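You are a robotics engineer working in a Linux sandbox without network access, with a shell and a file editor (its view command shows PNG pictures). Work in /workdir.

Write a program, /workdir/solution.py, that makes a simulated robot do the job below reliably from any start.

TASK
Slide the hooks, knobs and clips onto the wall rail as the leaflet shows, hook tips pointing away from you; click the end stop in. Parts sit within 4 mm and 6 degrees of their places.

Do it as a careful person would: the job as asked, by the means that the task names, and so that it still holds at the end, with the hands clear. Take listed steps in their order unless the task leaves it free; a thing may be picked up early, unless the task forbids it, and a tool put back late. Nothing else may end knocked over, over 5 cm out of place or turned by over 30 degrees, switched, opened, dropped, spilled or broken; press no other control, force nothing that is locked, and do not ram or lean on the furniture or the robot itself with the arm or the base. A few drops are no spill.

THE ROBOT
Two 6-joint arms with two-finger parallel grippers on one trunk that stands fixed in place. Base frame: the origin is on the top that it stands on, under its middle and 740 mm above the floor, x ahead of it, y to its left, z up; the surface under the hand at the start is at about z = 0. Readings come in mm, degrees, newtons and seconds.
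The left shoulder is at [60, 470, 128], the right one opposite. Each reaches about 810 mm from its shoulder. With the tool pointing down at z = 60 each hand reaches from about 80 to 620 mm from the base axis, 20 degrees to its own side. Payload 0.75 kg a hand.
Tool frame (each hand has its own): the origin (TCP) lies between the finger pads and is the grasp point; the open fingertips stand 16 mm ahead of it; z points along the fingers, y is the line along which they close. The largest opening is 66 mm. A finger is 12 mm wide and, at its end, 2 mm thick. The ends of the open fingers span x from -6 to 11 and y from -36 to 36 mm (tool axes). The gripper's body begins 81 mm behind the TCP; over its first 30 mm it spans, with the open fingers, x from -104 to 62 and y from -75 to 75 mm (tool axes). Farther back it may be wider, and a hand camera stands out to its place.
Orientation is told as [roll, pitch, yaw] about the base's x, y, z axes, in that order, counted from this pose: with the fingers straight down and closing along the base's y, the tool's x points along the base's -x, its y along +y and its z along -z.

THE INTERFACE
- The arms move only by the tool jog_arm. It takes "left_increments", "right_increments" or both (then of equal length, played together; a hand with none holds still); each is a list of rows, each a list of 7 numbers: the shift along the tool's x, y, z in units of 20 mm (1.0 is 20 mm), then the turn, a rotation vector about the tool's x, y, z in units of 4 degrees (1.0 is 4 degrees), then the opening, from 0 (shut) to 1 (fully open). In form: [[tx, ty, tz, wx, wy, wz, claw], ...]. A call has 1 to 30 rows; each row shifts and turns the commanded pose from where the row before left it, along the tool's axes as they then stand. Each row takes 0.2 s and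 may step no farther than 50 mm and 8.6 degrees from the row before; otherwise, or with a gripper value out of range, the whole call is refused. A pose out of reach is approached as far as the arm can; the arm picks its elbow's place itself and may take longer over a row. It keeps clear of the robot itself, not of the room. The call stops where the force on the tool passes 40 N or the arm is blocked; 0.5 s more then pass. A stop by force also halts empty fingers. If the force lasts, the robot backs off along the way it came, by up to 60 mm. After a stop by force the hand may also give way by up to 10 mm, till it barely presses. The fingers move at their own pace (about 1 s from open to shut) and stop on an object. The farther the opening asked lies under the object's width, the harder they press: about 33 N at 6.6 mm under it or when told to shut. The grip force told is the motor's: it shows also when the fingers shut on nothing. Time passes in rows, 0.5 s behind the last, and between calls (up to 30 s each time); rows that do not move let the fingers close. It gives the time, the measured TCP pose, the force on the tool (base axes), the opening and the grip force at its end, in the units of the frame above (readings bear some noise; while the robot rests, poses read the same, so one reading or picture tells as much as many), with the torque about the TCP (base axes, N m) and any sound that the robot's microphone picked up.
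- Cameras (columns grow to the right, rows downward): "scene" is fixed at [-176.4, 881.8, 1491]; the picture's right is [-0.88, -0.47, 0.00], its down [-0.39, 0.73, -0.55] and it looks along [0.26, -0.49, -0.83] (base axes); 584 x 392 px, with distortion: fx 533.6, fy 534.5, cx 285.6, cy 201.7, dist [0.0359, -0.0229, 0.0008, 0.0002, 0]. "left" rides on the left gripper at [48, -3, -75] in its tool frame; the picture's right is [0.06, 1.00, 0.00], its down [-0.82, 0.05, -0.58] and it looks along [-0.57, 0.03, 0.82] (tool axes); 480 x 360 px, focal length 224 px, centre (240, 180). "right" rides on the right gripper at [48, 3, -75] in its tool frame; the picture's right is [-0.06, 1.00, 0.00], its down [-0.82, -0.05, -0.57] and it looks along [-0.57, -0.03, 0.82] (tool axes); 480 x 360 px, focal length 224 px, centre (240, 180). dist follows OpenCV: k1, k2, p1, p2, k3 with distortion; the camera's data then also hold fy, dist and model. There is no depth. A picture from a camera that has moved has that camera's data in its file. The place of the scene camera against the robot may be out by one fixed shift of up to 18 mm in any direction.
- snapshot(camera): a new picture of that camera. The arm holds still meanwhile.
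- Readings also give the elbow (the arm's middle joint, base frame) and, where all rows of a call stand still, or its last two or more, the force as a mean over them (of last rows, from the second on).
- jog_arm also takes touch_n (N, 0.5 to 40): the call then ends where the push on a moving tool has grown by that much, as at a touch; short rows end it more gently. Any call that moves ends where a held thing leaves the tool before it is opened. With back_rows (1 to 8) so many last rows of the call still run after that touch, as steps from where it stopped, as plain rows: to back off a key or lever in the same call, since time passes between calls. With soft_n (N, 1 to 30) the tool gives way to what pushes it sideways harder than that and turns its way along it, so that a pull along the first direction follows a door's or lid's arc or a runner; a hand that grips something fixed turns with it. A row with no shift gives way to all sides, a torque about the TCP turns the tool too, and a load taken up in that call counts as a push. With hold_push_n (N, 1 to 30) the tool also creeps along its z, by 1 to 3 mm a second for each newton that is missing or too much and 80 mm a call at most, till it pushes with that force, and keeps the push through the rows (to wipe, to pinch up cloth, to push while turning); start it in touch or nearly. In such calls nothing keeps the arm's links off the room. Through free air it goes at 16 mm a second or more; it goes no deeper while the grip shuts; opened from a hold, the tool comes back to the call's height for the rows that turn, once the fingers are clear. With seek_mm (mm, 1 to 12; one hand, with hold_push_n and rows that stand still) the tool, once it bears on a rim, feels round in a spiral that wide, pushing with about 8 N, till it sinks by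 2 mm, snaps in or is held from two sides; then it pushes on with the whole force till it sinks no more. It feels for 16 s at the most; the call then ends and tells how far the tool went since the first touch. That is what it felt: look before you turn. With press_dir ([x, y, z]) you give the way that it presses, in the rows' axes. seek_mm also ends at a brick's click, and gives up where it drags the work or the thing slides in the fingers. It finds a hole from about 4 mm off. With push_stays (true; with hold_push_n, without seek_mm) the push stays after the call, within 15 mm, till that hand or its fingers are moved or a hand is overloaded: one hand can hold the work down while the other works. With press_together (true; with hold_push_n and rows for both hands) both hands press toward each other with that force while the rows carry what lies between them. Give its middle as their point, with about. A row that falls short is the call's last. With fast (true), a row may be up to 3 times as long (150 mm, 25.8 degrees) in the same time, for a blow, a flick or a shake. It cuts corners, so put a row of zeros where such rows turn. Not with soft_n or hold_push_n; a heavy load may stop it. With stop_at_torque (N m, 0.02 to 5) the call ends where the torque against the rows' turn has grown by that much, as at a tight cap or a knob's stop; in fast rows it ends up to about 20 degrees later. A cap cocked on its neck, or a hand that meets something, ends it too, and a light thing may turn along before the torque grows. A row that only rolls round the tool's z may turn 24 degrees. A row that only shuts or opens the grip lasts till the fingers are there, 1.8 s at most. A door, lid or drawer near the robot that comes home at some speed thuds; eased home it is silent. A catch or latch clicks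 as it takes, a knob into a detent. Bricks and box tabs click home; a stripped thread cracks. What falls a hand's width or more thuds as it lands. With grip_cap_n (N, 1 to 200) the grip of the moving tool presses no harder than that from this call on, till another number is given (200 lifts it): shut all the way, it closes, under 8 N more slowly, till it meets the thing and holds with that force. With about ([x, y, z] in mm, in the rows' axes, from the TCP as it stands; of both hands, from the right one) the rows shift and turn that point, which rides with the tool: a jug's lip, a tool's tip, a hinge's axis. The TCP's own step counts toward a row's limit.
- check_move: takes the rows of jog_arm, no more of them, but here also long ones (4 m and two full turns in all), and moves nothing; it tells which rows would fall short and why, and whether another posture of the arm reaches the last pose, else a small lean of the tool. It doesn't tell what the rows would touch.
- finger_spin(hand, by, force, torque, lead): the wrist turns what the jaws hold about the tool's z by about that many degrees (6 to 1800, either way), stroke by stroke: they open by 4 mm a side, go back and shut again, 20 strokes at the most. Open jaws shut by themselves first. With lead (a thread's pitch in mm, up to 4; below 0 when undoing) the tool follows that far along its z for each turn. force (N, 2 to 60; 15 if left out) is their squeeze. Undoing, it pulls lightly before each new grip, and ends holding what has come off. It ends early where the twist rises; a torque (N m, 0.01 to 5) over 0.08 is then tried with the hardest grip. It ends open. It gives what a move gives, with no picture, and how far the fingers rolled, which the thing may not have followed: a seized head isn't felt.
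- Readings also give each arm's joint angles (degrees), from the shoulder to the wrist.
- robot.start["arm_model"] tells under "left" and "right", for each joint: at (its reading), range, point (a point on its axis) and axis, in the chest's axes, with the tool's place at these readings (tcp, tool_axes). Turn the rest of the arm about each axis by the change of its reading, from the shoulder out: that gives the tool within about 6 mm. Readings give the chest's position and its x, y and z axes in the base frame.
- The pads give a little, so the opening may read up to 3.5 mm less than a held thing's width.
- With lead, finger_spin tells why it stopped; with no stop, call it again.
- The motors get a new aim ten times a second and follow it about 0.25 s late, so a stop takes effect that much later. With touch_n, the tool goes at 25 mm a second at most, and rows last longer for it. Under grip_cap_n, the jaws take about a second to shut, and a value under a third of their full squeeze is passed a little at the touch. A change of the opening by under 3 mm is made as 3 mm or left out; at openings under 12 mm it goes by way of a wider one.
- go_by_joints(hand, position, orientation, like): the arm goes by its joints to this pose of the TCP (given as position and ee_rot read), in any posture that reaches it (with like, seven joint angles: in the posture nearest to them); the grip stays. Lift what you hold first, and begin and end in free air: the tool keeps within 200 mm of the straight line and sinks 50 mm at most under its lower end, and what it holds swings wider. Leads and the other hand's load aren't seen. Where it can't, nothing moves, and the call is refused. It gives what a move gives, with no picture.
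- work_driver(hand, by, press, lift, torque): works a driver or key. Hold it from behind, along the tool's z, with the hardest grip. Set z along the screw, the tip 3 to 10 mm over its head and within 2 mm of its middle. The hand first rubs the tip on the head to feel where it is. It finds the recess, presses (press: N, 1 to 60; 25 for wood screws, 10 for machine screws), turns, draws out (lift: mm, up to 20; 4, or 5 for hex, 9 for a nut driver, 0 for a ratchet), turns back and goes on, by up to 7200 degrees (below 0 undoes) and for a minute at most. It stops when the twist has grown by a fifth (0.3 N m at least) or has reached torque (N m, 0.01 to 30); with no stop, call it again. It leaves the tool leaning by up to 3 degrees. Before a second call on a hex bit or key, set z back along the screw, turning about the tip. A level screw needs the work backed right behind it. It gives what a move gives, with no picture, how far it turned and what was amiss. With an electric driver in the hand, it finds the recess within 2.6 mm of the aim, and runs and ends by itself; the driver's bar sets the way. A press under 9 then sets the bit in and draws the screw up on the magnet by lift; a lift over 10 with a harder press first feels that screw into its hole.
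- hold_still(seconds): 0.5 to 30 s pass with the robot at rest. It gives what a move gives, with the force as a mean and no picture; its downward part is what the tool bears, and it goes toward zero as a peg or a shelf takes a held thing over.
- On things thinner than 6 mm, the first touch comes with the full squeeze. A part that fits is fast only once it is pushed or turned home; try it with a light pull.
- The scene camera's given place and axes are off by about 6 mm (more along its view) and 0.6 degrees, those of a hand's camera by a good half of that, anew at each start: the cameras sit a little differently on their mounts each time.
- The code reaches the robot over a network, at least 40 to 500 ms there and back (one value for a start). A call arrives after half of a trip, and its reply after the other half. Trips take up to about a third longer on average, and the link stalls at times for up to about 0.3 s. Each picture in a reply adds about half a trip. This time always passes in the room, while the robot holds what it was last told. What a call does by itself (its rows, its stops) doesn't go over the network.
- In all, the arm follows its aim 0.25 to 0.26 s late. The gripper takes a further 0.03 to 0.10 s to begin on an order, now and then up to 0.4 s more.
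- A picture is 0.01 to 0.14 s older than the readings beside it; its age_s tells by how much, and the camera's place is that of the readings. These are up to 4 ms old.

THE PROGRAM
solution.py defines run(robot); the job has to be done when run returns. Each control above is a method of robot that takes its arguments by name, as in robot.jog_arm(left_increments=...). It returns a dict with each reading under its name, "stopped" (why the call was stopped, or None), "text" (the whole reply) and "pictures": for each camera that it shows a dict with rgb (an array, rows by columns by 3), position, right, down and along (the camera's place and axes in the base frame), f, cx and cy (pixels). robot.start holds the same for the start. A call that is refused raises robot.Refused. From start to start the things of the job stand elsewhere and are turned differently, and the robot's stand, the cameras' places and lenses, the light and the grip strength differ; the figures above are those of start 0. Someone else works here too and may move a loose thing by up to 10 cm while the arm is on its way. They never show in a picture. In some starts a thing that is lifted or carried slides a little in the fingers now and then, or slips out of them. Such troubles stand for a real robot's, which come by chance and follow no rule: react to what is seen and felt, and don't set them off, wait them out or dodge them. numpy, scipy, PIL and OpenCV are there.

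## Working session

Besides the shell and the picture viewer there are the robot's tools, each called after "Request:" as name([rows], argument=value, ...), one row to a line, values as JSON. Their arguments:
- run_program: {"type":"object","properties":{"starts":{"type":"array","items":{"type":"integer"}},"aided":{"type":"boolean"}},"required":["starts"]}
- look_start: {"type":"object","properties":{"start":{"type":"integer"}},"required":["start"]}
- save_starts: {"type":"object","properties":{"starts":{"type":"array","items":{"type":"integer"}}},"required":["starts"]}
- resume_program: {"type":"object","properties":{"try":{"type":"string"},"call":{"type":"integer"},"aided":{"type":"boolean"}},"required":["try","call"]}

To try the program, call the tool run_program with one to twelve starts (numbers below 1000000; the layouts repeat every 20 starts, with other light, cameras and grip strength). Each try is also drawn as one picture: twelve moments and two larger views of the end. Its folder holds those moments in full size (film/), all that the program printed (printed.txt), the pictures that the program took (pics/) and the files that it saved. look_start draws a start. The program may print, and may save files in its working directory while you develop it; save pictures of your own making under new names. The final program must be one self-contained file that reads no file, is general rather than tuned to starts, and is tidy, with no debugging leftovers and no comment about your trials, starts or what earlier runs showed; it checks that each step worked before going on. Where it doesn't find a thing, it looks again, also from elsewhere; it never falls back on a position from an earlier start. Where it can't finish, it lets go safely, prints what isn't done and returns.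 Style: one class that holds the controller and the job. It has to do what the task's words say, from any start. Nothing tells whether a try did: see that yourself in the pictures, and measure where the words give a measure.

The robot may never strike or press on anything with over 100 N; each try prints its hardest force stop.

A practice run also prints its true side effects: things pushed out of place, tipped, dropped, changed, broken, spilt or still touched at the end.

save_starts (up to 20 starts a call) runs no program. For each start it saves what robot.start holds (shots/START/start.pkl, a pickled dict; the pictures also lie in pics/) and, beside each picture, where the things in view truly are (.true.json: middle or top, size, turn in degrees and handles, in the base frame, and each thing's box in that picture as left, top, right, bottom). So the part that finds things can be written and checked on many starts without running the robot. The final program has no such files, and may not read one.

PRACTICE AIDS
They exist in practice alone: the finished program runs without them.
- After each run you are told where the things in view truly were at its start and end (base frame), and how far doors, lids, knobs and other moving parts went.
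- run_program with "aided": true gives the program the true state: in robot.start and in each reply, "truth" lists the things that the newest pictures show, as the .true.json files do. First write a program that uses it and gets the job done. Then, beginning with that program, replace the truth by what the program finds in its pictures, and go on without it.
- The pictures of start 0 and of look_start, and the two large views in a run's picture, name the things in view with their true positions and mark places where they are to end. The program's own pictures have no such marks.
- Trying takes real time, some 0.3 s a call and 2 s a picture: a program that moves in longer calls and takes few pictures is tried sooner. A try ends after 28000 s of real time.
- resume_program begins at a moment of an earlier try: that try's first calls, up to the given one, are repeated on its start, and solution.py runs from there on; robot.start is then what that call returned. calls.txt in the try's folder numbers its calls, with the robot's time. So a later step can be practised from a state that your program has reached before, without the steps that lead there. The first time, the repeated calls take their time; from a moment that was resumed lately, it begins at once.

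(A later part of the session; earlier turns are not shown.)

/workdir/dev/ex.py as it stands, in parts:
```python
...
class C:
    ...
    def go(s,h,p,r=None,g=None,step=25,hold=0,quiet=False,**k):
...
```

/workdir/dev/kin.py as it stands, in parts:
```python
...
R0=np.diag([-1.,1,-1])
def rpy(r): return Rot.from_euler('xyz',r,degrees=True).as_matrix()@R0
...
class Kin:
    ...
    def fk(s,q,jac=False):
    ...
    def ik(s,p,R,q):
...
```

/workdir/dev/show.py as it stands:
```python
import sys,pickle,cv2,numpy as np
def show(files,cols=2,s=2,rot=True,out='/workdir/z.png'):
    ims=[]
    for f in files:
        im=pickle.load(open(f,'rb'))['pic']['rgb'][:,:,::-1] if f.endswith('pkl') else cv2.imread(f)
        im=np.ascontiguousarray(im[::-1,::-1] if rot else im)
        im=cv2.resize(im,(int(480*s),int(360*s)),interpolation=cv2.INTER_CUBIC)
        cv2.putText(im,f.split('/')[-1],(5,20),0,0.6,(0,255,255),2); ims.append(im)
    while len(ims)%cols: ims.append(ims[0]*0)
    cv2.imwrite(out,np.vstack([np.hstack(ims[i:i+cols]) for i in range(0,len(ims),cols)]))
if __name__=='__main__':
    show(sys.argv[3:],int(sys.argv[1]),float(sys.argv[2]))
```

Request:
run_program(starts=[0], aided=true)

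```text
start 0: the program ran to its end; ended at 49 s after 30 calls; force stops 0; side effects: rail hook2 is still touched; picture: runs/007_start0/film.png
truly, at the start (base frame, mm): broom clip middle [455.0, 320.0, 48.0], turned -90.0 degrees; sliding hook middle [292.0, -170.0, 47.0], turned -90.0 degrees; sliding knob middle [310.0, 395.0, 43.0], turned -90.0 degrees; sliding hook middle [387.0, -245.0, 47.0], turned -90.0 degrees; broom clip middle [310.0, 320.0, 48.0], turned -90.0 degrees; sliding hook middle [387.0, -170.0, 47.0], turned -90.0 degrees; sliding knob middle [290.0, -245.0, 43.0], turned -90.0 degrees; sliding hook middle [457.0, 395.0, 47.0], turned -90.0 degrees; end stop middle [475.0, -207.0, 30.0], turned -90.0 degrees; wall rail middle [375.0, 75.0, 31.0], turned -90.0 degrees; hook rail jig board middle [375.0, 75.0, 17.0], turned -90.0 degrees; hook rail leaflet middle [648.0, 68.0, 133.0], turned -90.0 degrees
truly, at the end (base frame, mm): broom clip middle [455.0, 320.0, 48.0], turned -90.0 degrees; sliding hook middle [274.0, -61.0, 129.0], turned -90.0 degrees; sliding knob middle [310.0, 395.0, 43.0], turned -90.0 degrees; sliding hook middle [387.0, -245.0, 47.0], turned -90.0 degrees; broom clip middle [310.0, 320.0, 48.0], turned -90.0 degrees; sliding hook middle [387.0, -170.0, 47.0], turned -90.0 degrees; sliding knob middle [290.0, -245.0, 43.0], turned -90.0 degrees; sliding hook middle [457.0, 395.0, 47.0], turned -90.0 degrees; end stop middle [475.0, -207.0, 30.0], turned -90.0 degrees; wall rail middle [375.0, 75.0, 31.0], turned -90.0 degrees; hook rail jig board middle [375.0, 75.0, 17.0], turned -90.0 degrees; hook rail leaflet middle [648.0, 68.0, 133.0], turned -90.0 degrees; folded yellow t-shirt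 middle [325.0, -468.0, 10.0], turned -91.0 degrees; folded yellow t-shirt middle [315.0, -472.0, 31.0], turned -89.0 degrees
elbow: [136.1, -369.1, 407.1]
right joints allow a turn about the tool's z of: [210.0, -140.0]
chest position: [-0.1, 0.1, 127.9]
chest axes: [[1.0, 0.0, 0.0001], [0.0, 1.0, 0.0], [-0.0001, 0.0, 1.0]]
right cmd [ 296. -175.   70.] [-2.5, 3, 91.7] -> [294.1, -178.3, 62.5] [-1.8, 3.9, 91.6] [-0.8, 0.3, -2.0] 29.0 None t 37.1
[{'name': 'sliding hook', 'centre': [292.0, -176.0, 65.0], 'size': [32.0, 34.0, 53.0], 'yaw': -92.0, 'tilt': 2, 'foot_top_z': [38.0, 92.0]}, {'name': 'sliding hook', 'centre': [387.0, -245.0, 47.0], 'size': [32.0, 34.0, 53.0], 'yaw': -90.0, 'tilt': 0, 'foot_top_z': [21.0, 74.0]}, {'name': 'sliding hook', 'centre': [387.0, -170.0, 47.0], 'size': [32.0, 34.0, 53.0], 'yaw': -90.0, 'tilt': 0, 'foot_top_z': [21.0, 74.0]}, {'name': 'sliding hook', 'centre': [457.0, 395.0, 47.0], 'size': [32.0, 34.0, 53.0], 'yaw': -90.0, 'tilt': 0, 'foot_top_z': [21.0, 74.0]}, {'name': 'hook rail jig board', 'centre': [375.0, 75.0, 17.0], 'size': [740.0, 310.0, 33.0], 'yaw': -90.0, 'tilt': 0, 'foot_top_z': [0.0, 33.0]}, {'name': 'hook rail leaflet', 'centre': [648.0, 68.0, 133.0], 'size': [420.0, 193.0, 265.0], 'yaw': -90.0, 'tilt': 0, 'foot_top_z': [0.0, 265.0]}]
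right cmd [280. -60. 120.] [-2.5, 3, 91.7] -> [279.3, -63.8, 126.3] [-2.9, 2.7, 91.6] [-1.6, -3.3, -1.3] 29.0 None t 39.1
left cmd [280. 150. 150.] [0, 0, 0] -> [279.6, 153.4, 151.2] [0.6, -0.3, 0.6] [-1.6, 2.0, -1.2] 66.1 None t 42.9
left cmd [280. 150. 150.] [0, 0, -90] -> [288.9, 157.4, 151.3] [0.9, 0.4, -85.3] [6.8, 8.9, 2.6] 66.1 None t 46.5
left cmd [280.  60. 110.] [0, -50, -90] -> [279.0, 59.9, 113.9] [1.8, -49.8, -92.2] [-0.1, 0.3, 1.3] 66.1 None t 49.0
[{'name': 'sliding hook', 'centre': [274.0, -61.0, 129.0], 'size': [32.0, 34.0, 53.0], 'yaw': -90.0, 'tilt': 2, 'foot_top_z': [102.0, 156.0]}, {'name': 'sliding hook', 'centre': [387.0, -245.0, 47.0], 'size': [32.0, 34.0, 53.0], 'yaw': -90.0, 'tilt': 0, 'foot_top_z': [21.0, 74.0]}, {'name': 'sliding hook', 'centre': [387.0, -170.0, 47.0], 'size': [32.0, 34.0, 53.0], 'yaw': -90.0, 'tilt': 0, 'foot_top_z': [21.0, 74.0]}, {'name': 'sliding hook', 'centre': [457.0, 395.0, 47.0], 'size': [32.0, 34.0, 53.0], 'yaw': -90.0, 'tilt': 0, 'foot_top_z': [21.0, 74.0]}, {'name': 'hook rail jig board', 'centre': [375.0, 75.0, 17.0], 'size': [740.0, 310.0, 33.0], 'yaw': -90.0, 'tilt': 0, 'foot_top_z': [0.0, 33.0]}, {'name': 'hook rail leaflet', 'centre': [648.0, 68.0, 133.0], 'size': [420.0, 193.0, 265.0], 'yaw': -90.0, 'tilt': 0, 'foot_top_z': [0.0, 265.0]}]
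```

```bash
cd /workdir/runs/006_start0; python3 ../../dev/show.py 3 1.35 f[1234].pkl g0.pkl h[1234].pkl
```

```text
bash: cd: /workdir/runs/006_start0: No such file or directory
python3.13: can't open file '/workdir/../../dev/show.py': [Errno 2] No such file or directory
```

View /workdir/z.png

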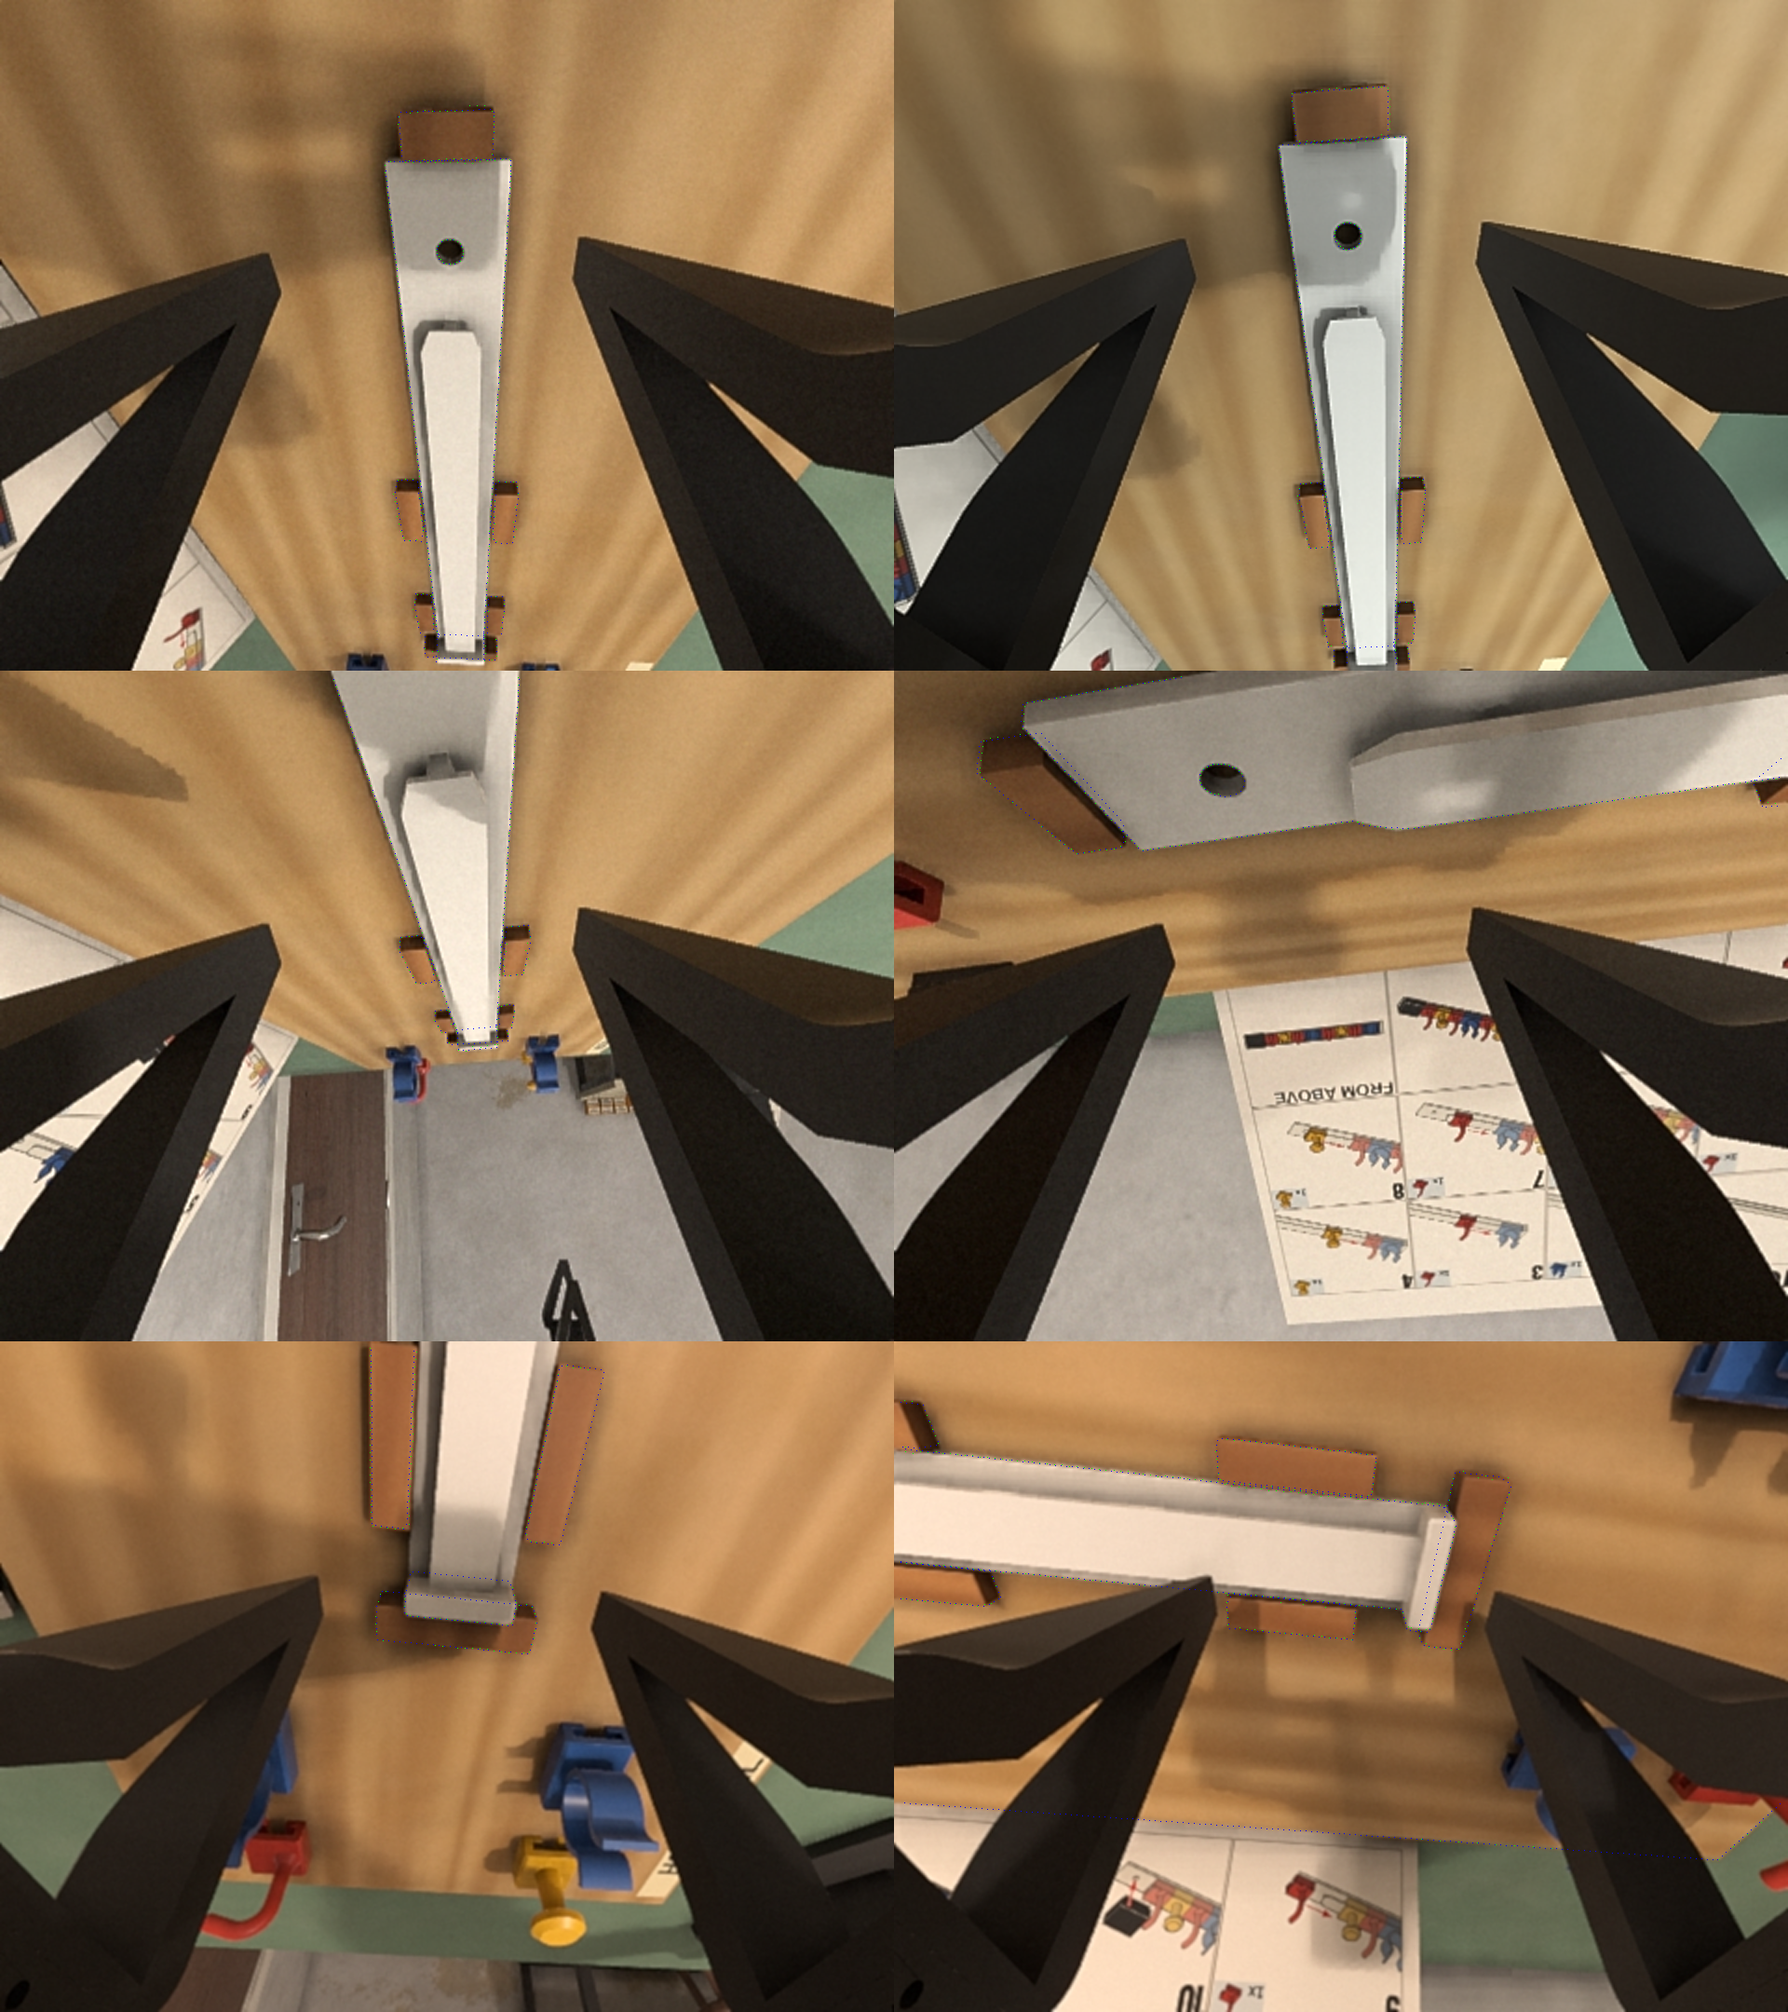

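```bash
cd /workdir/runs/007_start0; python3 ../../dev/show.py 3 1.35 f[1234].pkl g0.pkl h[1234].pkl; grep -E "finger_force|cmd" printed.txt | cut -c1-150
```

```text
left cmd [280. 250. 200.] [0, 0, 0] -> [282.3, 249.7, 196.6] [0.5, 0.3, 0.0] [1.9, -1.2, 1.0] 66.1 None t 2.0
right cmd [ 280. -100.  170.] [0, 0, 0] -> [282.4, -100.9, 163.2] [-1.0, 0.3, 0.1] [2.9, 3.3, 0.7] 66.1 None t 3.8
right cmd [ 280. -100.  170.] [0, 0, 90] -> [280.2, -100.2, 163.8] [0.1, 0.7, 89.6] [1.6, 4.3, 0.0] 66.1 None t 7.5
right cmd [280. -70. 150.] [0, -50, 90] -> [278.7, -68.8, 146.1] [0.5, -49.6, 90.0] [1.8, 3.0, 0.8] 66.1 None t 10.0
left cmd [280.  60. 140.] [0, 0, 0] -> [282.0, 60.5, 139.3] [0.2, -0.2, 0.0] [-1.5, 3.0, -0.5] 66.1 None t 12.3
left cmd [280.  60. 140.] [0, 0, 0] -> [281.6, 59.3, 139.5] [0.3, -0.5, 0.0] [-0.1, 1.3, 0.2] 0.0 None t 15.4
left cmd [280. 120. 140.] [0, 0, 0] -> [281.8, 117.8, 130.6] [1.4, 0.1, 0.0] [3.5, -1.6, 0.3] 0.0 None t 17.4
left cmd [280. 120. 140.] [0, 0, 90] -> [281.3, 118.6, 130.7] [0.3, -1.4, 89.4] [0.8, -2.9, -0.7] 0.0 None t 21.0
left cmd [280.  60. 140.] [0, 0, 90] -> [280.4, 61.1, 138.1] [-0.4, -0.3, 90.0] [-1.6, 2.0, -0.7] 0.0 None t 22.3
left cmd [280.  60. 140.] [0, 0, 90] -> [280.3, 59.7, 138.2] [-0.4, -0.3, 90.0] [-0.2, 0.8, 0.4] 29.9 None t 25.0
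left cmd [280. 250. 200.] [0, 0, 90] -> [283.1, 246.6, 196.8] [-0.1, -0.4, 90.0] [2.2, -1.6, 1.0] 66.1 None t 27.7
right cmd [ 290. -170.  140.] [0, 0, 90] -> [289.0, -172.6, 142.0] [-0.2, -0.7, 89.8] [-1.6, -1.2, -1.1] 66.1 None t 30.2
right cmd [ 297. -174.   80.] [-2.5, 3, 91.7] -> [299.0, -174.0, 88.8] [-3.0, 1.8, 91.6] [-0.1, 1.0, 1.9] 66.1 None t 31.4
right cmd [ 296. -175.   38.] [-2.5, 3, 91.7] -> [298.6, -172.7, 47.8] [-3.0, 1.9, 91.6] [1.1, 1.4, 1.6] 66.1 None t 32.5
right cmd [ 296. -175.   38.] [-2.5, 3, 91.7] -> [298.0, -172.9, 45.8] [-3.2, 2.0, 91.5] [-0.5, 0.3, 6.4] 29.0 None t 35.8
left_finger_force: 0.0
right_finger_force: 33.1
right cmd [ 296. -175.   70.] [-2.5, 3, 91.7] -> [294.1, -178.3, 62.5] [-1.8, 3.9, 91.6] [-0.8, 0.3, -2.0] 29.0 None t 37.1
right cmd [280. -60. 120.] [-2.5, 3, 91.7] -> [279.3, -63.8, 126.3] [-2.9, 2.7, 91.6] [-1.6, -3.3, -1.3] 29.0 None t 39.1
left cmd [280. 150. 150.] [0, 0, 0] -> [279.6, 153.4, 151.2] [0.6, -0.3, 0.6] [-1.6, 2.0, -1.2] 66.1 None t 42.9
left cmd [280. 150. 150.] [0, 0, -90] -> [288.9, 157.4, 151.3] [0.9, 0.4, -85.3] [6.8, 8.9, 2.6] 66.1 None t 46.5
left cmd [280.  60. 110.] [0, -50, -90] -> [279.0, 59.9, 113.9] [1.8, -49.8, -92.2] [-0.1, 0.3, 1.3] 66.1 None t 49.0
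```

View /workdir/z.png

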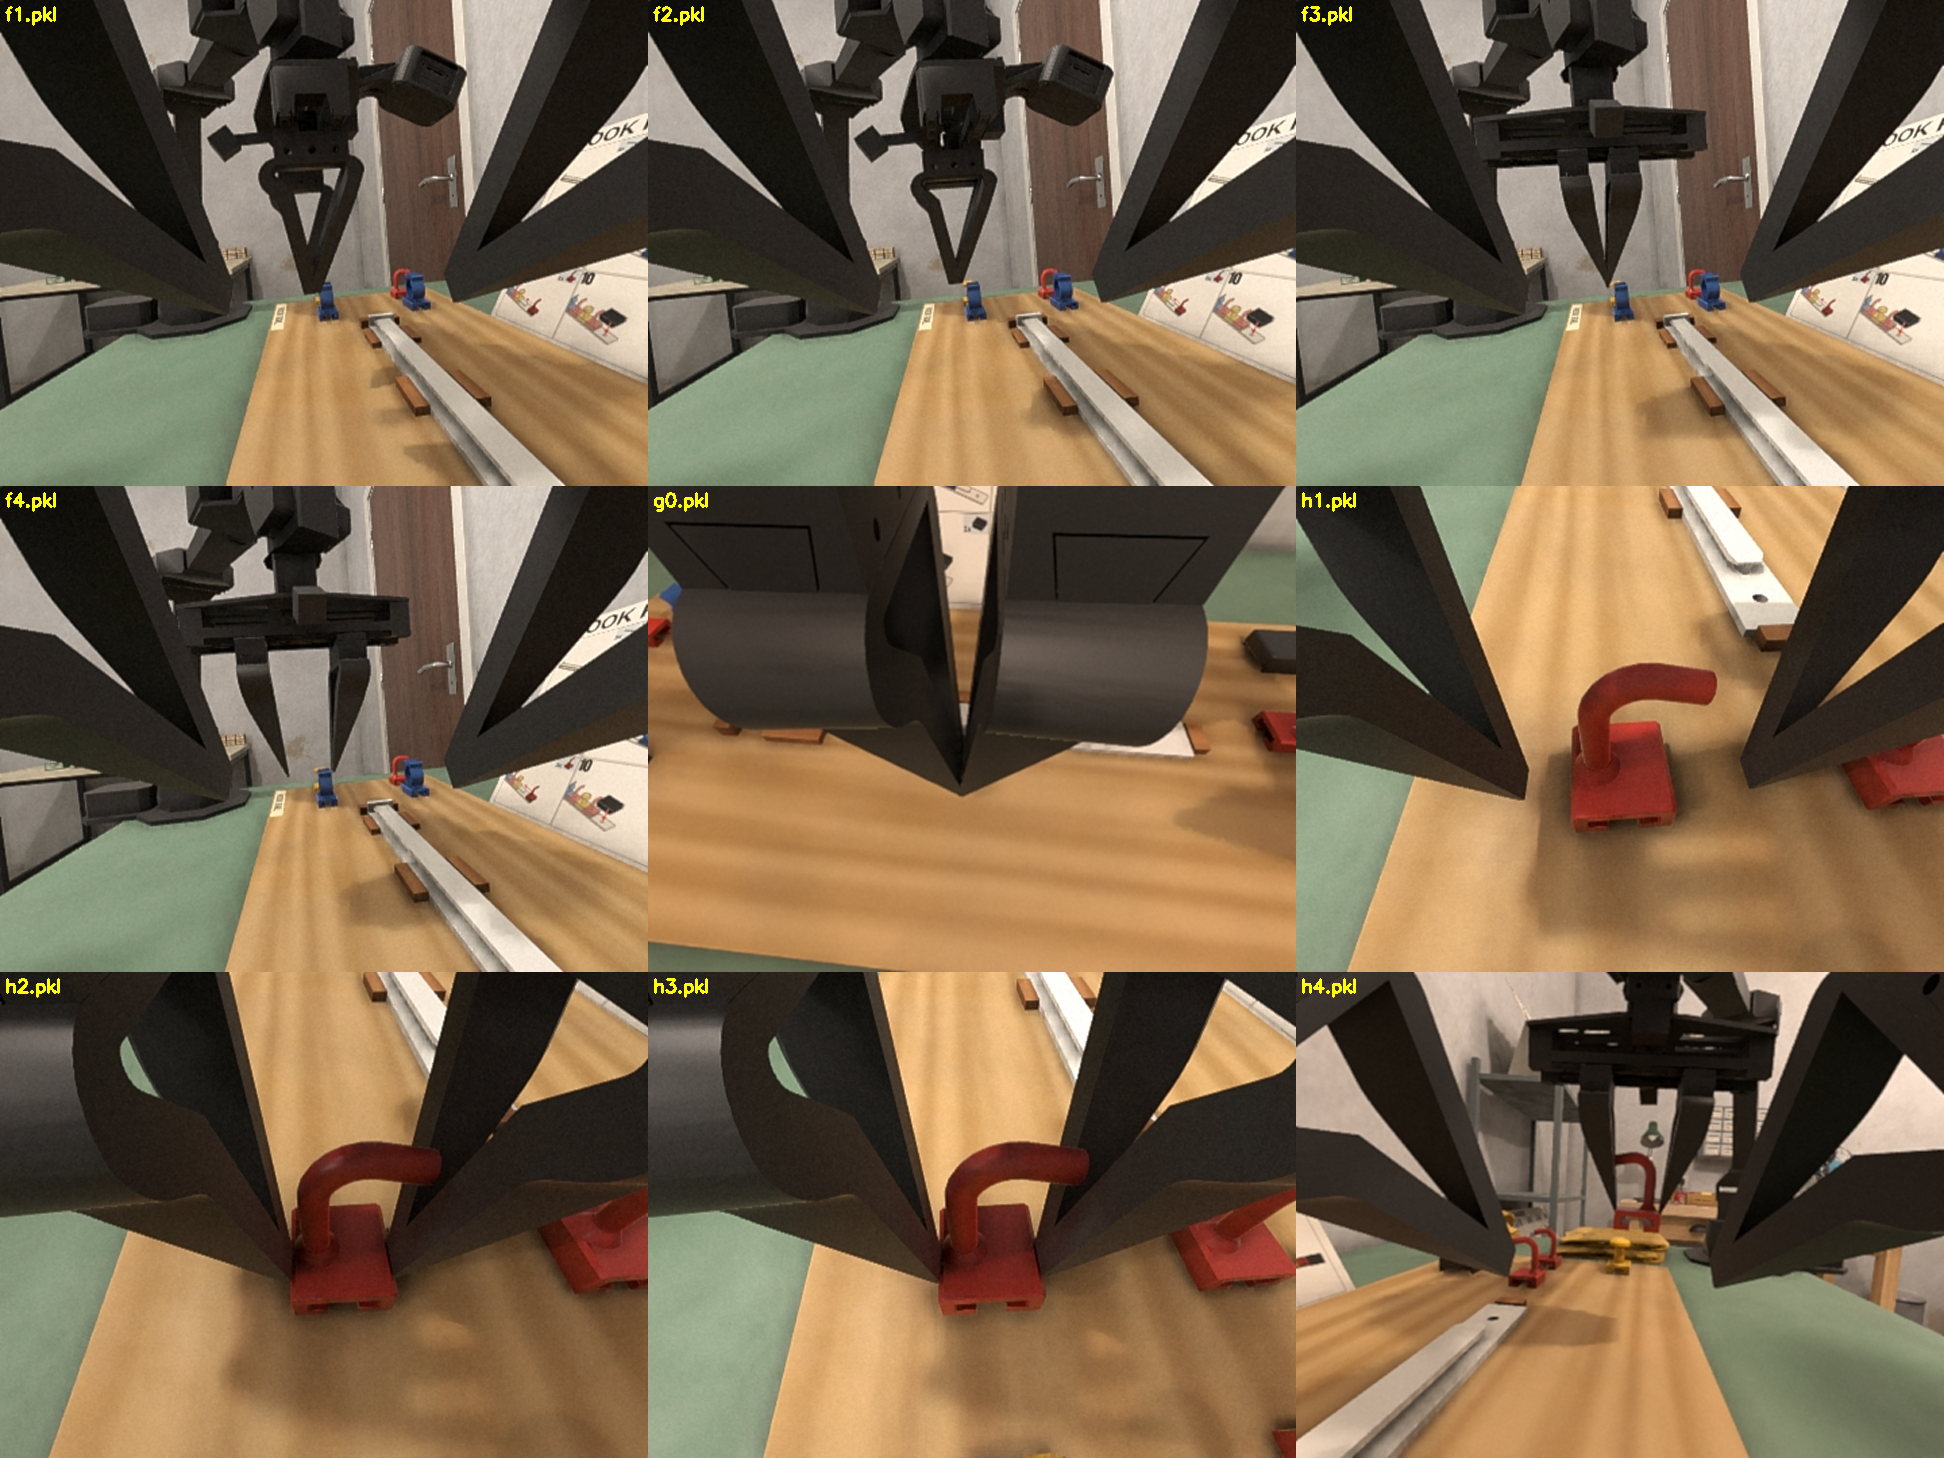

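```bash
cd /workdir; cat > solution.py <<'EOF'
import sys; sys.path.insert(0,'/workdir/dev')
from ex import *
from kin import *
np.set_printoptions(precision=2,suppress=True,linewidth=220)
def run(robot):
    c=C(robot); h='right'
    K=Kin(robot.start,h)
    c.go(h,[290,-80,150],[0,0,0])
    c.go(h,[290,-80,150],[0,0,90],g=0.3)
    c.go(h,[290,-80,90],[0,0,90])
    for i in range(3): c.go(h,[290,-80,90],[0,0,90],hold=5)
    o=robot.hold_still(seconds=5); print(o['right_position'],o['right_force'])
    c.go(h,[290,-80,130],[0,0,90])
    for i in range(3): c.go(h,[290,-80,130],[0,0,90],hold=5)
    print('contact')
    for z in (50,40,35,30,25,20,15,10,5): c.go(h,[290,-80,z],[0,0,90])
    c.go(h,[290,-80,5],[0,0,90],hold=8)
    c.go(h,[290,-80,5],[0,0,90],hold=8)
    for z in (15,25,35,45,55,60): c.go(h,[290,-80,z],[0,0,90])
    print('touch')
    o=c.go(h,[290,-80,0],[0,0,90],step=4,touch_n=3); print(o['text'])
    c.go(h,[290,-80,0],[0,0,90],hold=3)
    c.go(h,[290,-80,40],[0,0,90])
    o=robot.go_by_joints(hand=h,position=[290,-80,110],orientation=[0,0,90]);print(o['right_position'],o['right_ee_rot'],o['clock'])
    c.p[h]=np.array([290,-80,110.])
    c.go(h,[290,-80,110],[0,0,90])
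    c.go(h,[290,-80,80],[0,0,90])
    c.go(h,[290,-80,110],[0,0,90])
    q0,_=K.ik(np.array([340,-80,100.]),rpy([0,0,90]),[50,30,60,0,90,-40])
    for j in (0,2,3,4):
        E=[]
        for d in np.arange(0,2.05,.1):
            q=q0.copy();q[j]+=d
            p,R=K.fk(q)
            o=c.go(h,p,Rot.from_matrix(R@R0).as_euler('xyz',degrees=True),quiet=True)
            qm,_=K.ik(np.array(o[h+'_position']),rpy(o[h+'_ee_rot']),q);E.append(qm-q0)
        print(j);print(np.array(E).T)
EOF
```

```text
(no output)
```

Request:
run_program(starts=[0])

```text
start 0: the program ran to its end; ended at 125 s after 119 calls; force stops 0; side effects: none; picture: runs/008_start0/film.png
truly, at the start (base frame, mm): broom clip middle [455.0, 320.0, 48.0], turned -90.0 degrees; sliding hook middle [292.0, -170.0, 47.0], turned -90.0 degrees; sliding knob middle [310.0, 395.0, 43.0], turned -90.0 degrees; sliding hook middle [387.0, -245.0, 47.0], turned -90.0 degrees; broom clip middle [310.0, 320.0, 48.0], turned -90.0 degrees; sliding hook middle [387.0, -170.0, 47.0], turned -90.0 degrees; sliding knob middle [290.0, -245.0, 43.0], turned -90.0 degrees; sliding hook middle [457.0, 395.0, 47.0], turned -90.0 degrees; end stop middle [475.0, -207.0, 30.0], turned -90.0 degrees; wall rail middle [375.0, 75.0, 31.0], turned -90.0 degrees; hook rail jig board middle [375.0, 75.0, 17.0], turned -90.0 degrees; hook rail leaflet middle [648.0, 68.0, 133.0], turned -90.0 degrees
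truly, at the end (base frame, mm): broom clip middle [455.0, 320.0, 48.0], turned -90.0 degrees; sliding hook middle [292.0, -170.0, 47.0], turned -90.0 degrees; sliding knob middle [310.0, 395.0, 43.0], turned -90.0 degrees; sliding hook middle [387.0, -245.0, 47.0], turned -90.0 degrees; broom clip middle [310.0, 320.0, 48.0], turned -90.0 degrees; sliding knob middle [290.0, -245.0, 43.0], turned -90.0 degrees; sliding hook middle [457.0, 395.0, 47.0], turned -90.0 degrees; end stop middle [475.0, -207.0, 30.0], turned -90.0 degrees; hook rail jig board middle [375.0, 75.0, 17.0], turned -90.0 degrees; wall rail middle [375.0, 75.0, 31.0], turned -90.0 degrees; hook rail leaflet middle [648.0, 68.0, 133.0], turned -90.0 degrees; folded yellow t-shirt middle [325.0, -468.0, 10.0], turned -91.0 degrees; folded yellow t-shirt middle [315.0, -472.0, 31.0], turned -89.0 degrees
8 -0.32 -0.33 -0.2  -0.15  0.    0.02]
 [-0.14 -0.17 -0.14 -0.2  -0.06  0.07  0.08  0.06  0.07  0.05  0.03  0.07 -0.01  0.01  0.02  0.07  0.17 -0.01  0.04 -0.09 -0.06]]
2
[[ 0.12  0.1   0.08  0.06  0.07  0.06  0.04  0.05  0.04  0.02  0.03  0.01 -0.    0.02  0.04  0.05  0.02  0.01 -0.06 -0.04 -0.03]
 [ 0.54  0.45  0.53  0.49  0.53  0.53  0.58  0.61  0.61  0.6   0.59  0.57  0.66  0.65  0.6   0.63  0.62  0.62  0.63  0.61  0.65]
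 [ 0.49  0.7   0.61  0.69  0.66  0.73  0.8   0.86  0.92  1.23  1.26  1.44  1.33  1.39  1.52  1.49  1.84  1.89  2.09  2.18  2.38]
 [ 0.1   0.08  0.1  -0.   -0.12 -0.1  -0.08 -0.05 -0.05 -0.03 -0.03 -0.01  0.02  0.02 -0.13 -0.19 -0.2  -0.12 -0.01 -0.01 -0.02]
 [ 0.03 -0.23 -0.08 -0.32 -0.17 -0.1  -0.08 -0.02 -0.08 -0.25 -0.27 -0.29 -0.13 -0.18 -0.23 -0.16 -0.13 -0.13 -0.15 -0.2  -0.09]
 [-0.1  -0.02 -0.05 -0.14 -0.09 -0.11 -0.13 -0.13 -0.14 -0.16 -0.05 -0.07 -0.09 -0.07 -0.01 -0.09 -0.1  -0.04 -0.13 -0.11 -0.09]]
3
[[ 0.02  0.01 -0.01 -0.    0.01  0.02  0.02  0.03 -0.    0.03  0.03  0.03  0.03  0.07  0.1   0.08  0.08  0.09  0.06  0.06  0.1 ]
 [ 0.64  0.65  0.69  0.71  0.72  0.68  0.68  0.7   0.72  0.71  0.71  0.68  0.69  0.69  0.7   0.74  0.74  0.7   0.71  0.72  0.64]
 [ 1.37  0.96  0.66  0.58  0.55  0.6   0.6   0.57  0.55  0.57  0.58  0.6   0.61  0.63  0.65  0.62  0.63  0.7   0.7   0.72  0.84]
 [ 0.02  0.03  0.07  0.07  0.07  0.36  0.36  0.36  0.79  0.71  0.71  1.08  1.08  1.08  1.31  1.39  1.39  1.59  1.68  1.68  1.97]
 [-0.15 -0.12 -0.07 -0.02  0.01 -0.05 -0.05 -0.04 -0.11 -0.17 -0.19 -0.17 -0.18 -0.2  -0.2  -0.14 -0.16 -0.29 -0.25 -0.28 -0.36]
 [-0.07 -0.09 -0.12 -0.11 -0.1  -0.06 -0.06 -0.05 -0.09 -0.04 -0.04 -0.03 -0.03 -0.09 -0.02 -0.06 -0.06 -0.1  -0.05 -0.05 -0.09]]
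4
[[ 0.09  0.1   0.11  0.11  0.09  0.09  0.08  0.08  0.08  0.07  0.07  0.07  0.07  0.07  0.09  0.09  0.09  0.09  0.06  0.05  0.05]
 [ 0.66  0.71  0.7   0.67  0.65  0.64  0.71  0.71  0.72  0.71  0.71  0.73  0.73  0.71  0.72  0.72  0.72  0.72  0.74  0.77  0.77]
 [ 0.86  0.77  0.8   0.84  0.91  0.95  0.82  0.82  0.78  0.79  0.79  0.78  0.76  0.79  0.77  0.77  0.76  0.76  0.68  0.64  0.64]
 [ 0.19  0.13  0.13  0.13  0.13  0.13  0.16  0.16  0.16  0.16  0.16  0.26  0.26  0.26  0.2   0.2   0.2   0.2   0.29  0.29  0.29]
 [-0.41 -0.28 -0.3  -0.32 -0.36 -0.39  0.31  0.31  0.34  0.33  0.33  0.89  0.9   0.89  0.98  0.98  1.    1.    1.61  1.63  1.63]
 [-0.05 -0.13 -0.12 -0.12 -0.13 -0.14 -0.05 -0.05 -0.04 -0.06 -0.06 -0.06 -0.06 -0.07 -0.03 -0.03 -0.03 -0.03 -0.07 -0.07 -0.07]]
```

```bash
cd /workdir; grep -v -E "^(left_|chest|right_(elbow|ft|joint))" $(ls -d runs/* | tail -1)/printed.txt
```

```text
right cmd [290. -80. 150.] [0, 0, 0] -> [292.3, -79.9, 143.4] [-1.1, 0.4, 0.1] [2.7, 4.6, 1.3] 66.1 None t 1.6
right cmd [290. -80. 150.] [0, 0, 90] -> [290.9, -80.1, 143.3] [0.2, 0.7, 89.6] [1.9, 3.8, 0.3] 19.4 None t 5.3
right cmd [290. -80.  90.] [0, 0, 90] -> [290.5, -80.3, 98.9] [-0.8, -1.0, 90.0] [0.8, 1.2, 0.8] 19.4 None t 6.5
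right cmd [290. -80.  90.] [0, 0, 90] -> [290.3, -80.6, 97.9] [-0.7, -1.0, 90.0] [0.0, 0.8, 1.7] 19.4 None t 8.5
right cmd [290. -80.  90.] [0, 0, 90] -> [289.8, -80.7, 97.2] [-0.7, -0.9, 90.1] [-0.6, -0.3, 1.2] 19.4 None t 10.4
right cmd [290. -80.  90.] [0, 0, 90] -> [289.6, -80.8, 96.8] [-0.7, -0.8, 90.1] [0.6, -0.1, 1.3] 19.4 None t 12.3
[289.4, -80.9, 95.4] [0.0, -0.9, 1.3]
right cmd [290. -80. 130.] [0, 0, 90] -> [288.3, -82.6, 117.7] [0.5, 1.1, 90.1] [-0.6, 0.3, -2.1] 19.4 None t 19.1
right cmd [290. -80. 130.] [0, 0, 90] -> [289.1, -81.7, 119.9] [0.4, 0.9, 90.1] [0.1, 0.4, -1.6] 19.4 None t 21.0
right cmd [290. -80. 130.] [0, 0, 90] -> [289.1, -81.5, 120.6] [0.3, 0.8, 90.1] [0.1, 0.2, -2.2] 19.4 None t 22.8
right cmd [290. -80. 130.] [0, 0, 90] -> [289.3, -81.2, 121.3] [0.3, 0.7, 90.1] [0.3, 0.3, -1.9] 19.4 None t 24.7
contact
right cmd [290. -80.  50.] [0, 0, 90] -> [291.7, -78.3, 60.0] [-0.6, -0.8, 90.0] [-0.1, 1.1, 0.3] 19.4 None t 26.1
right cmd [290. -80.  40.] [0, 0, 90] -> [291.4, -79.0, 50.1] [-0.6, -0.7, 90.0] [0.6, 0.5, 0.6] 19.4 None t 27.0
right cmd [290. -80.  35.] [0, 0, 90] -> [291.6, -78.5, 45.3] [-0.6, -0.8, 90.0] [1.4, 0.2, 1.7] 19.4 None t 27.9
right cmd [290. -80.  30.] [0, 0, 90] -> [292.1, -77.9, 39.7] [-0.5, -0.7, 90.0] [0.3, 0.3, 1.8] 19.4 None t 28.7
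right cmd [290. -80.  25.] [0, 0, 90] -> [291.6, -78.3, 35.1] [-0.6, -0.8, 90.0] [0.1, 0.4, 5.3] 19.4 None t 29.6
right cmd [290. -80.  20.] [0, 0, 90] -> [292.6, -77.4, 35.1] [-0.8, -1.0, 90.0] [-1.7, -2.3, 15.9] 18.8 None t 30.5
right cmd [290. -80.  15.] [0, 0, 90] -> [293.1, -76.7, 35.0] [-1.1, -1.6, 89.9] [-2.8, -3.9, 19.4] 18.8 None t 31.3
right cmd [290. -80.  10.] [0, 0, 90] -> [294.1, -75.2, 35.1] [-1.3, -2.0, 89.8] [-2.2, -4.8, 23.4] 18.6 None t 32.2
right cmd [290. -80.   5.] [0, 0, 90] -> [295.1, -73.3, 35.1] [-1.7, -2.6, 89.8] [-4.8, -5.8, 25.3] 18.6 None t 33.0
right cmd [290. -80.   5.] [0, 0, 90] -> [295.1, -73.1, 35.0] [-1.7, -2.6, 89.8] [-4.1, -6.3, 30.6] 18.6 None t 35.5
right cmd [290. -80.   5.] [0, 0, 90] -> [295.1, -73.1, 35.0] [-1.7, -2.7, 89.8] [-2.4, -4.7, 30.2] 18.8 None t 37.9
right cmd [290. -80.  15.] [0, 0, 90] -> [294.7, -73.1, 35.0] [-1.7, -2.6, 90.0] [-0.1, 2.6, 14.2] 19.4 None t 38.8
right cmd [290. -80.  25.] [0, 0, 90] -> [292.4, -76.2, 34.9] [-1.0, -1.6, 90.2] [0.3, 0.0, 8.1] 19.4 None t 39.7
right cmd [290. -80.  35.] [0, 0, 90] -> [289.5, -81.4, 35.2] [-0.1, 0.0, 90.2] [-1.1, -4.0, 0.3] 19.4 None t 40.5
right cmd [290. -80.  45.] [0, 0, 90] -> [288.4, -83.3, 37.1] [0.4, 0.8, 90.2] [-0.6, -1.7, -0.9] 19.4 None t 41.4
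right cmd [290. -80.  55.] [0, 0, 90] -> [288.0, -83.9, 41.9] [0.7, 1.3, 90.1] [0.2, -0.8, -1.6] 19.4 None t 42.2
right cmd [290. -80.  60.] [0, 0, 90] -> [288.2, -83.5, 47.5] [0.7, 1.3, 90.1] [-0.9, -0.7, -1.5] 19.4 None t 43.1
touch
right cmd [290. -80.   0.] [0, 0, 90] -> [289.5, -80.0, 48.0] [0.3, 0.3, 90.1] [-0.1, -0.2, 0.0] 19.4 stopped in row 4 (right hand): the force on the tool changed by as much as was asked; the commanded pose now lies on the row's line, as far along as the tool got t 44.6
clock: 44.6
right_position: [289.5, -80.0, 48.0]
right_ee_rot: [0.3, 0.3, 90.1]
right_force: [-0.1, -0.2, 0.0]
right_opening: 19.4
right_finger_force: 0.0
right joints allow a turn about the tool's z of: [200.0, -140.0]
stopped in row 4 (right hand): the force on the tool changed by as much as was asked; the commanded pose now lies on the row's line, as far along as the tool got
right cmd [290. -80.   0.] [0, 0, 90] -> [291.1, -79.4, 47.3] [-0.2, 0.0, 90.1] [2.0, 3.3, 0.4] 19.4 None t 46.1
right cmd [290. -80.  40.] [0, 0, 90] -> [288.3, -84.0, 74.9] [0.5, 1.2, 90.2] [-0.7, 0.0, -1.2] 19.4 None t 47.1
[288.0, -83.3, 89.3] [1.4, 2.2, 90.1] 48.1
right cmd [290. -80. 110.] [0, 0, 90] -> [288.0, -83.1, 90.1] [1.3, 2.2, 90.1] [0.3, 0.0, -0.4] 19.4 None t 49.0
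right cmd [290. -80.  80.] [0, 0, 90] -> [289.9, -80.9, 77.5] [0.3, 0.4, 90.1] [0.2, 1.3, 1.2] 19.4 None t 50.0
right cmd [290. -80. 110.] [0, 0, 90] -> [287.8, -84.7, 87.9] [1.5, 2.4, 90.2] [-0.5, -0.2, -2.1] 19.4 None t 51.1
0
[[-0.03 -0.06 -0.03  0.02  0.16  0.29  0.5   0.57  0.68  0.77  0.84  0.98  1.    1.12  1.23  1.38  1.48  1.5   1.66  1.73  1.76]
 [ 0.21  0.27  0.28  0.28  0.35  0.35  0.4   0.4   0.41  0.44  0.45  0.44  0.45  0.46  0.5   0.53  0.54  0.53  0.54  0.57  0.56]
 [ 0.9   0.8   0.78  0.8   0.73  0.75  0.69  0.68  0.63  0.58  0.59  0.66  0.67  0.66  0.56  0.57  0.57  0.58  0.53  0.49  0.49]
 [ 0.08  0.08  0.08  0.08  0.08  0.08  0.08  0.08  0.08  0.08  0.08  0.06  0.06  0.06  0.06  0.06  0.06  0.08  0.08  0.1   0.1 ]
 [-0.19 -0.15 -0.14 -0.16 -0.16 -0.18 -0.17 -0.16 -0.12 -0.1  -0.13 -0.32 -0.33 -0.34 -0.28 -0.32 -0.33 -0.2  -0.15  0.    0.02]
 [-0.14 -0.17 -0.14 -0.2  -0.06  0.07  0.08  0.06  0.07  0.05  0.03  0.07 -0.01  0.01  0.02  0.07  0.17 -0.01  0.04 -0.09 -0.06]]
2
[[ 0.12  0.1   0.08  0.06  0.07  0.06  0.04  0.05  0.04  0.02  0.03  0.01 -0.    0.02  0.04  0.05  0.02  0.01 -0.06 -0.04 -0.03]
 [ 0.54  0.45  0.53  0.49  0.53  0.53  0.58  0.61  0.61  0.6   0.59  0.57  0.66  0.65  0.6   0.63  0.62  0.62  0.63  0.61  0.65]
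 [ 0.49  0.7   0.61  0.69  0.66  0.73  0.8   0.86  0.92  1.23  1.26  1.44  1.33  1.39  1.52  1.49  1.84  1.89  2.09  2.18  2.38]
 [ 0.1   0.08  0.1  -0.   -0.12 -0.1  -0.08 -0.05 -0.05 -0.03 -0.03 -0.01  0.02  0.02 -0.13 -0.19 -0.2  -0.12 -0.01 -0.01 -0.02]
 [ 0.03 -0.23 -0.08 -0.32 -0.17 -0.1  -0.08 -0.02 -0.08 -0.25 -0.27 -0.29 -0.13 -0.18 -0.23 -0.16 -0.13 -0.13 -0.15 -0.2  -0.09]
 [-0.1  -0.02 -0.05 -0.14 -0.09 -0.11 -0.13 -0.13 -0.14 -0.16 -0.05 -0.07 -0.09 -0.07 -0.01 -0.09 -0.1  -0.04 -0.13 -0.11 -0.09]]
3
[[ 0.02  0.01 -0.01 -0.    0.01  0.02  0.02  0.03 -0.    0.03  0.03  0.03  0.03  0.07  0.1   0.08  0.08  0.09  0.06  0.06  0.1 ]
 [ 0.64  0.65  0.69  0.71  0.72  0.68  0.68  0.7   0.72  0.71  0.71  0.68  0.69  0.69  0.7   0.74  0.74  0.7   0.71  0.72  0.64]
 [ 1.37  0.96  0.66  0.58  0.55  0.6   0.6   0.57  0.55  0.57  0.58  0.6   0.61  0.63  0.65  0.62  0.63  0.7   0.7   0.72  0.84]
 [ 0.02  0.03  0.07  0.07  0.07  0.36  0.36  0.36  0.79  0.71  0.71  1.08  1.08  1.08  1.31  1.39  1.39  1.59  1.68  1.68  1.97]
 [-0.15 -0.12 -0.07 -0.02  0.01 -0.05 -0.05 -0.04 -0.11 -0.17 -0.19 -0.17 -0.18 -0.2  -0.2  -0.14 -0.16 -0.29 -0.25 -0.28 -0.36]
 [-0.07 -0.09 -0.12 -0.11 -0.1  -0.06 -0.06 -0.05 -0.09 -0.04 -0.04 -0.03 -0.03 -0.09 -0.02 -0.06 -0.06 -0.1  -0.05 -0.05 -0.09]]
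4
[[ 0.09  0.1   0.11  0.11  0.09  0.09  0.08  0.08  0.08  0.07  0.07  0.07  0.07  0.07  0.09  0.09  0.09  0.09  0.06  0.05  0.05]
 [ 0.66  0.71  0.7   0.67  0.65  0.64  0.71  0.71  0.72  0.71  0.71  0.73  0.73  0.71  0.72  0.72  0.72  0.72  0.74  0.77  0.77]
 [ 0.86  0.77  0.8   0.84  0.91  0.95  0.82  0.82  0.78  0.79  0.79  0.78  0.76  0.79  0.77  0.77  0.76  0.76  0.68  0.64  0.64]
 [ 0.19  0.13  0.13  0.13  0.13  0.13  0.16  0.16  0.16  0.16  0.16  0.26  0.26  0.26  0.2   0.2   0.2   0.2   0.29  0.29  0.29]
 [-0.41 -0.28 -0.3  -0.32 -0.36 -0.39  0.31  0.31  0.34  0.33  0.33  0.89  0.9   0.89  0.98  0.98  1.    1.    1.61  1.63  1.63]
 [-0.05 -0.13 -0.12 -0.12 -0.13 -0.14 -0.05 -0.05 -0.04 -0.06 -0.06 -0.06 -0.06 -0.07 -0.03 -0.03 -0.03 -0.03 -0.07 -0.07 -0.07]]
```

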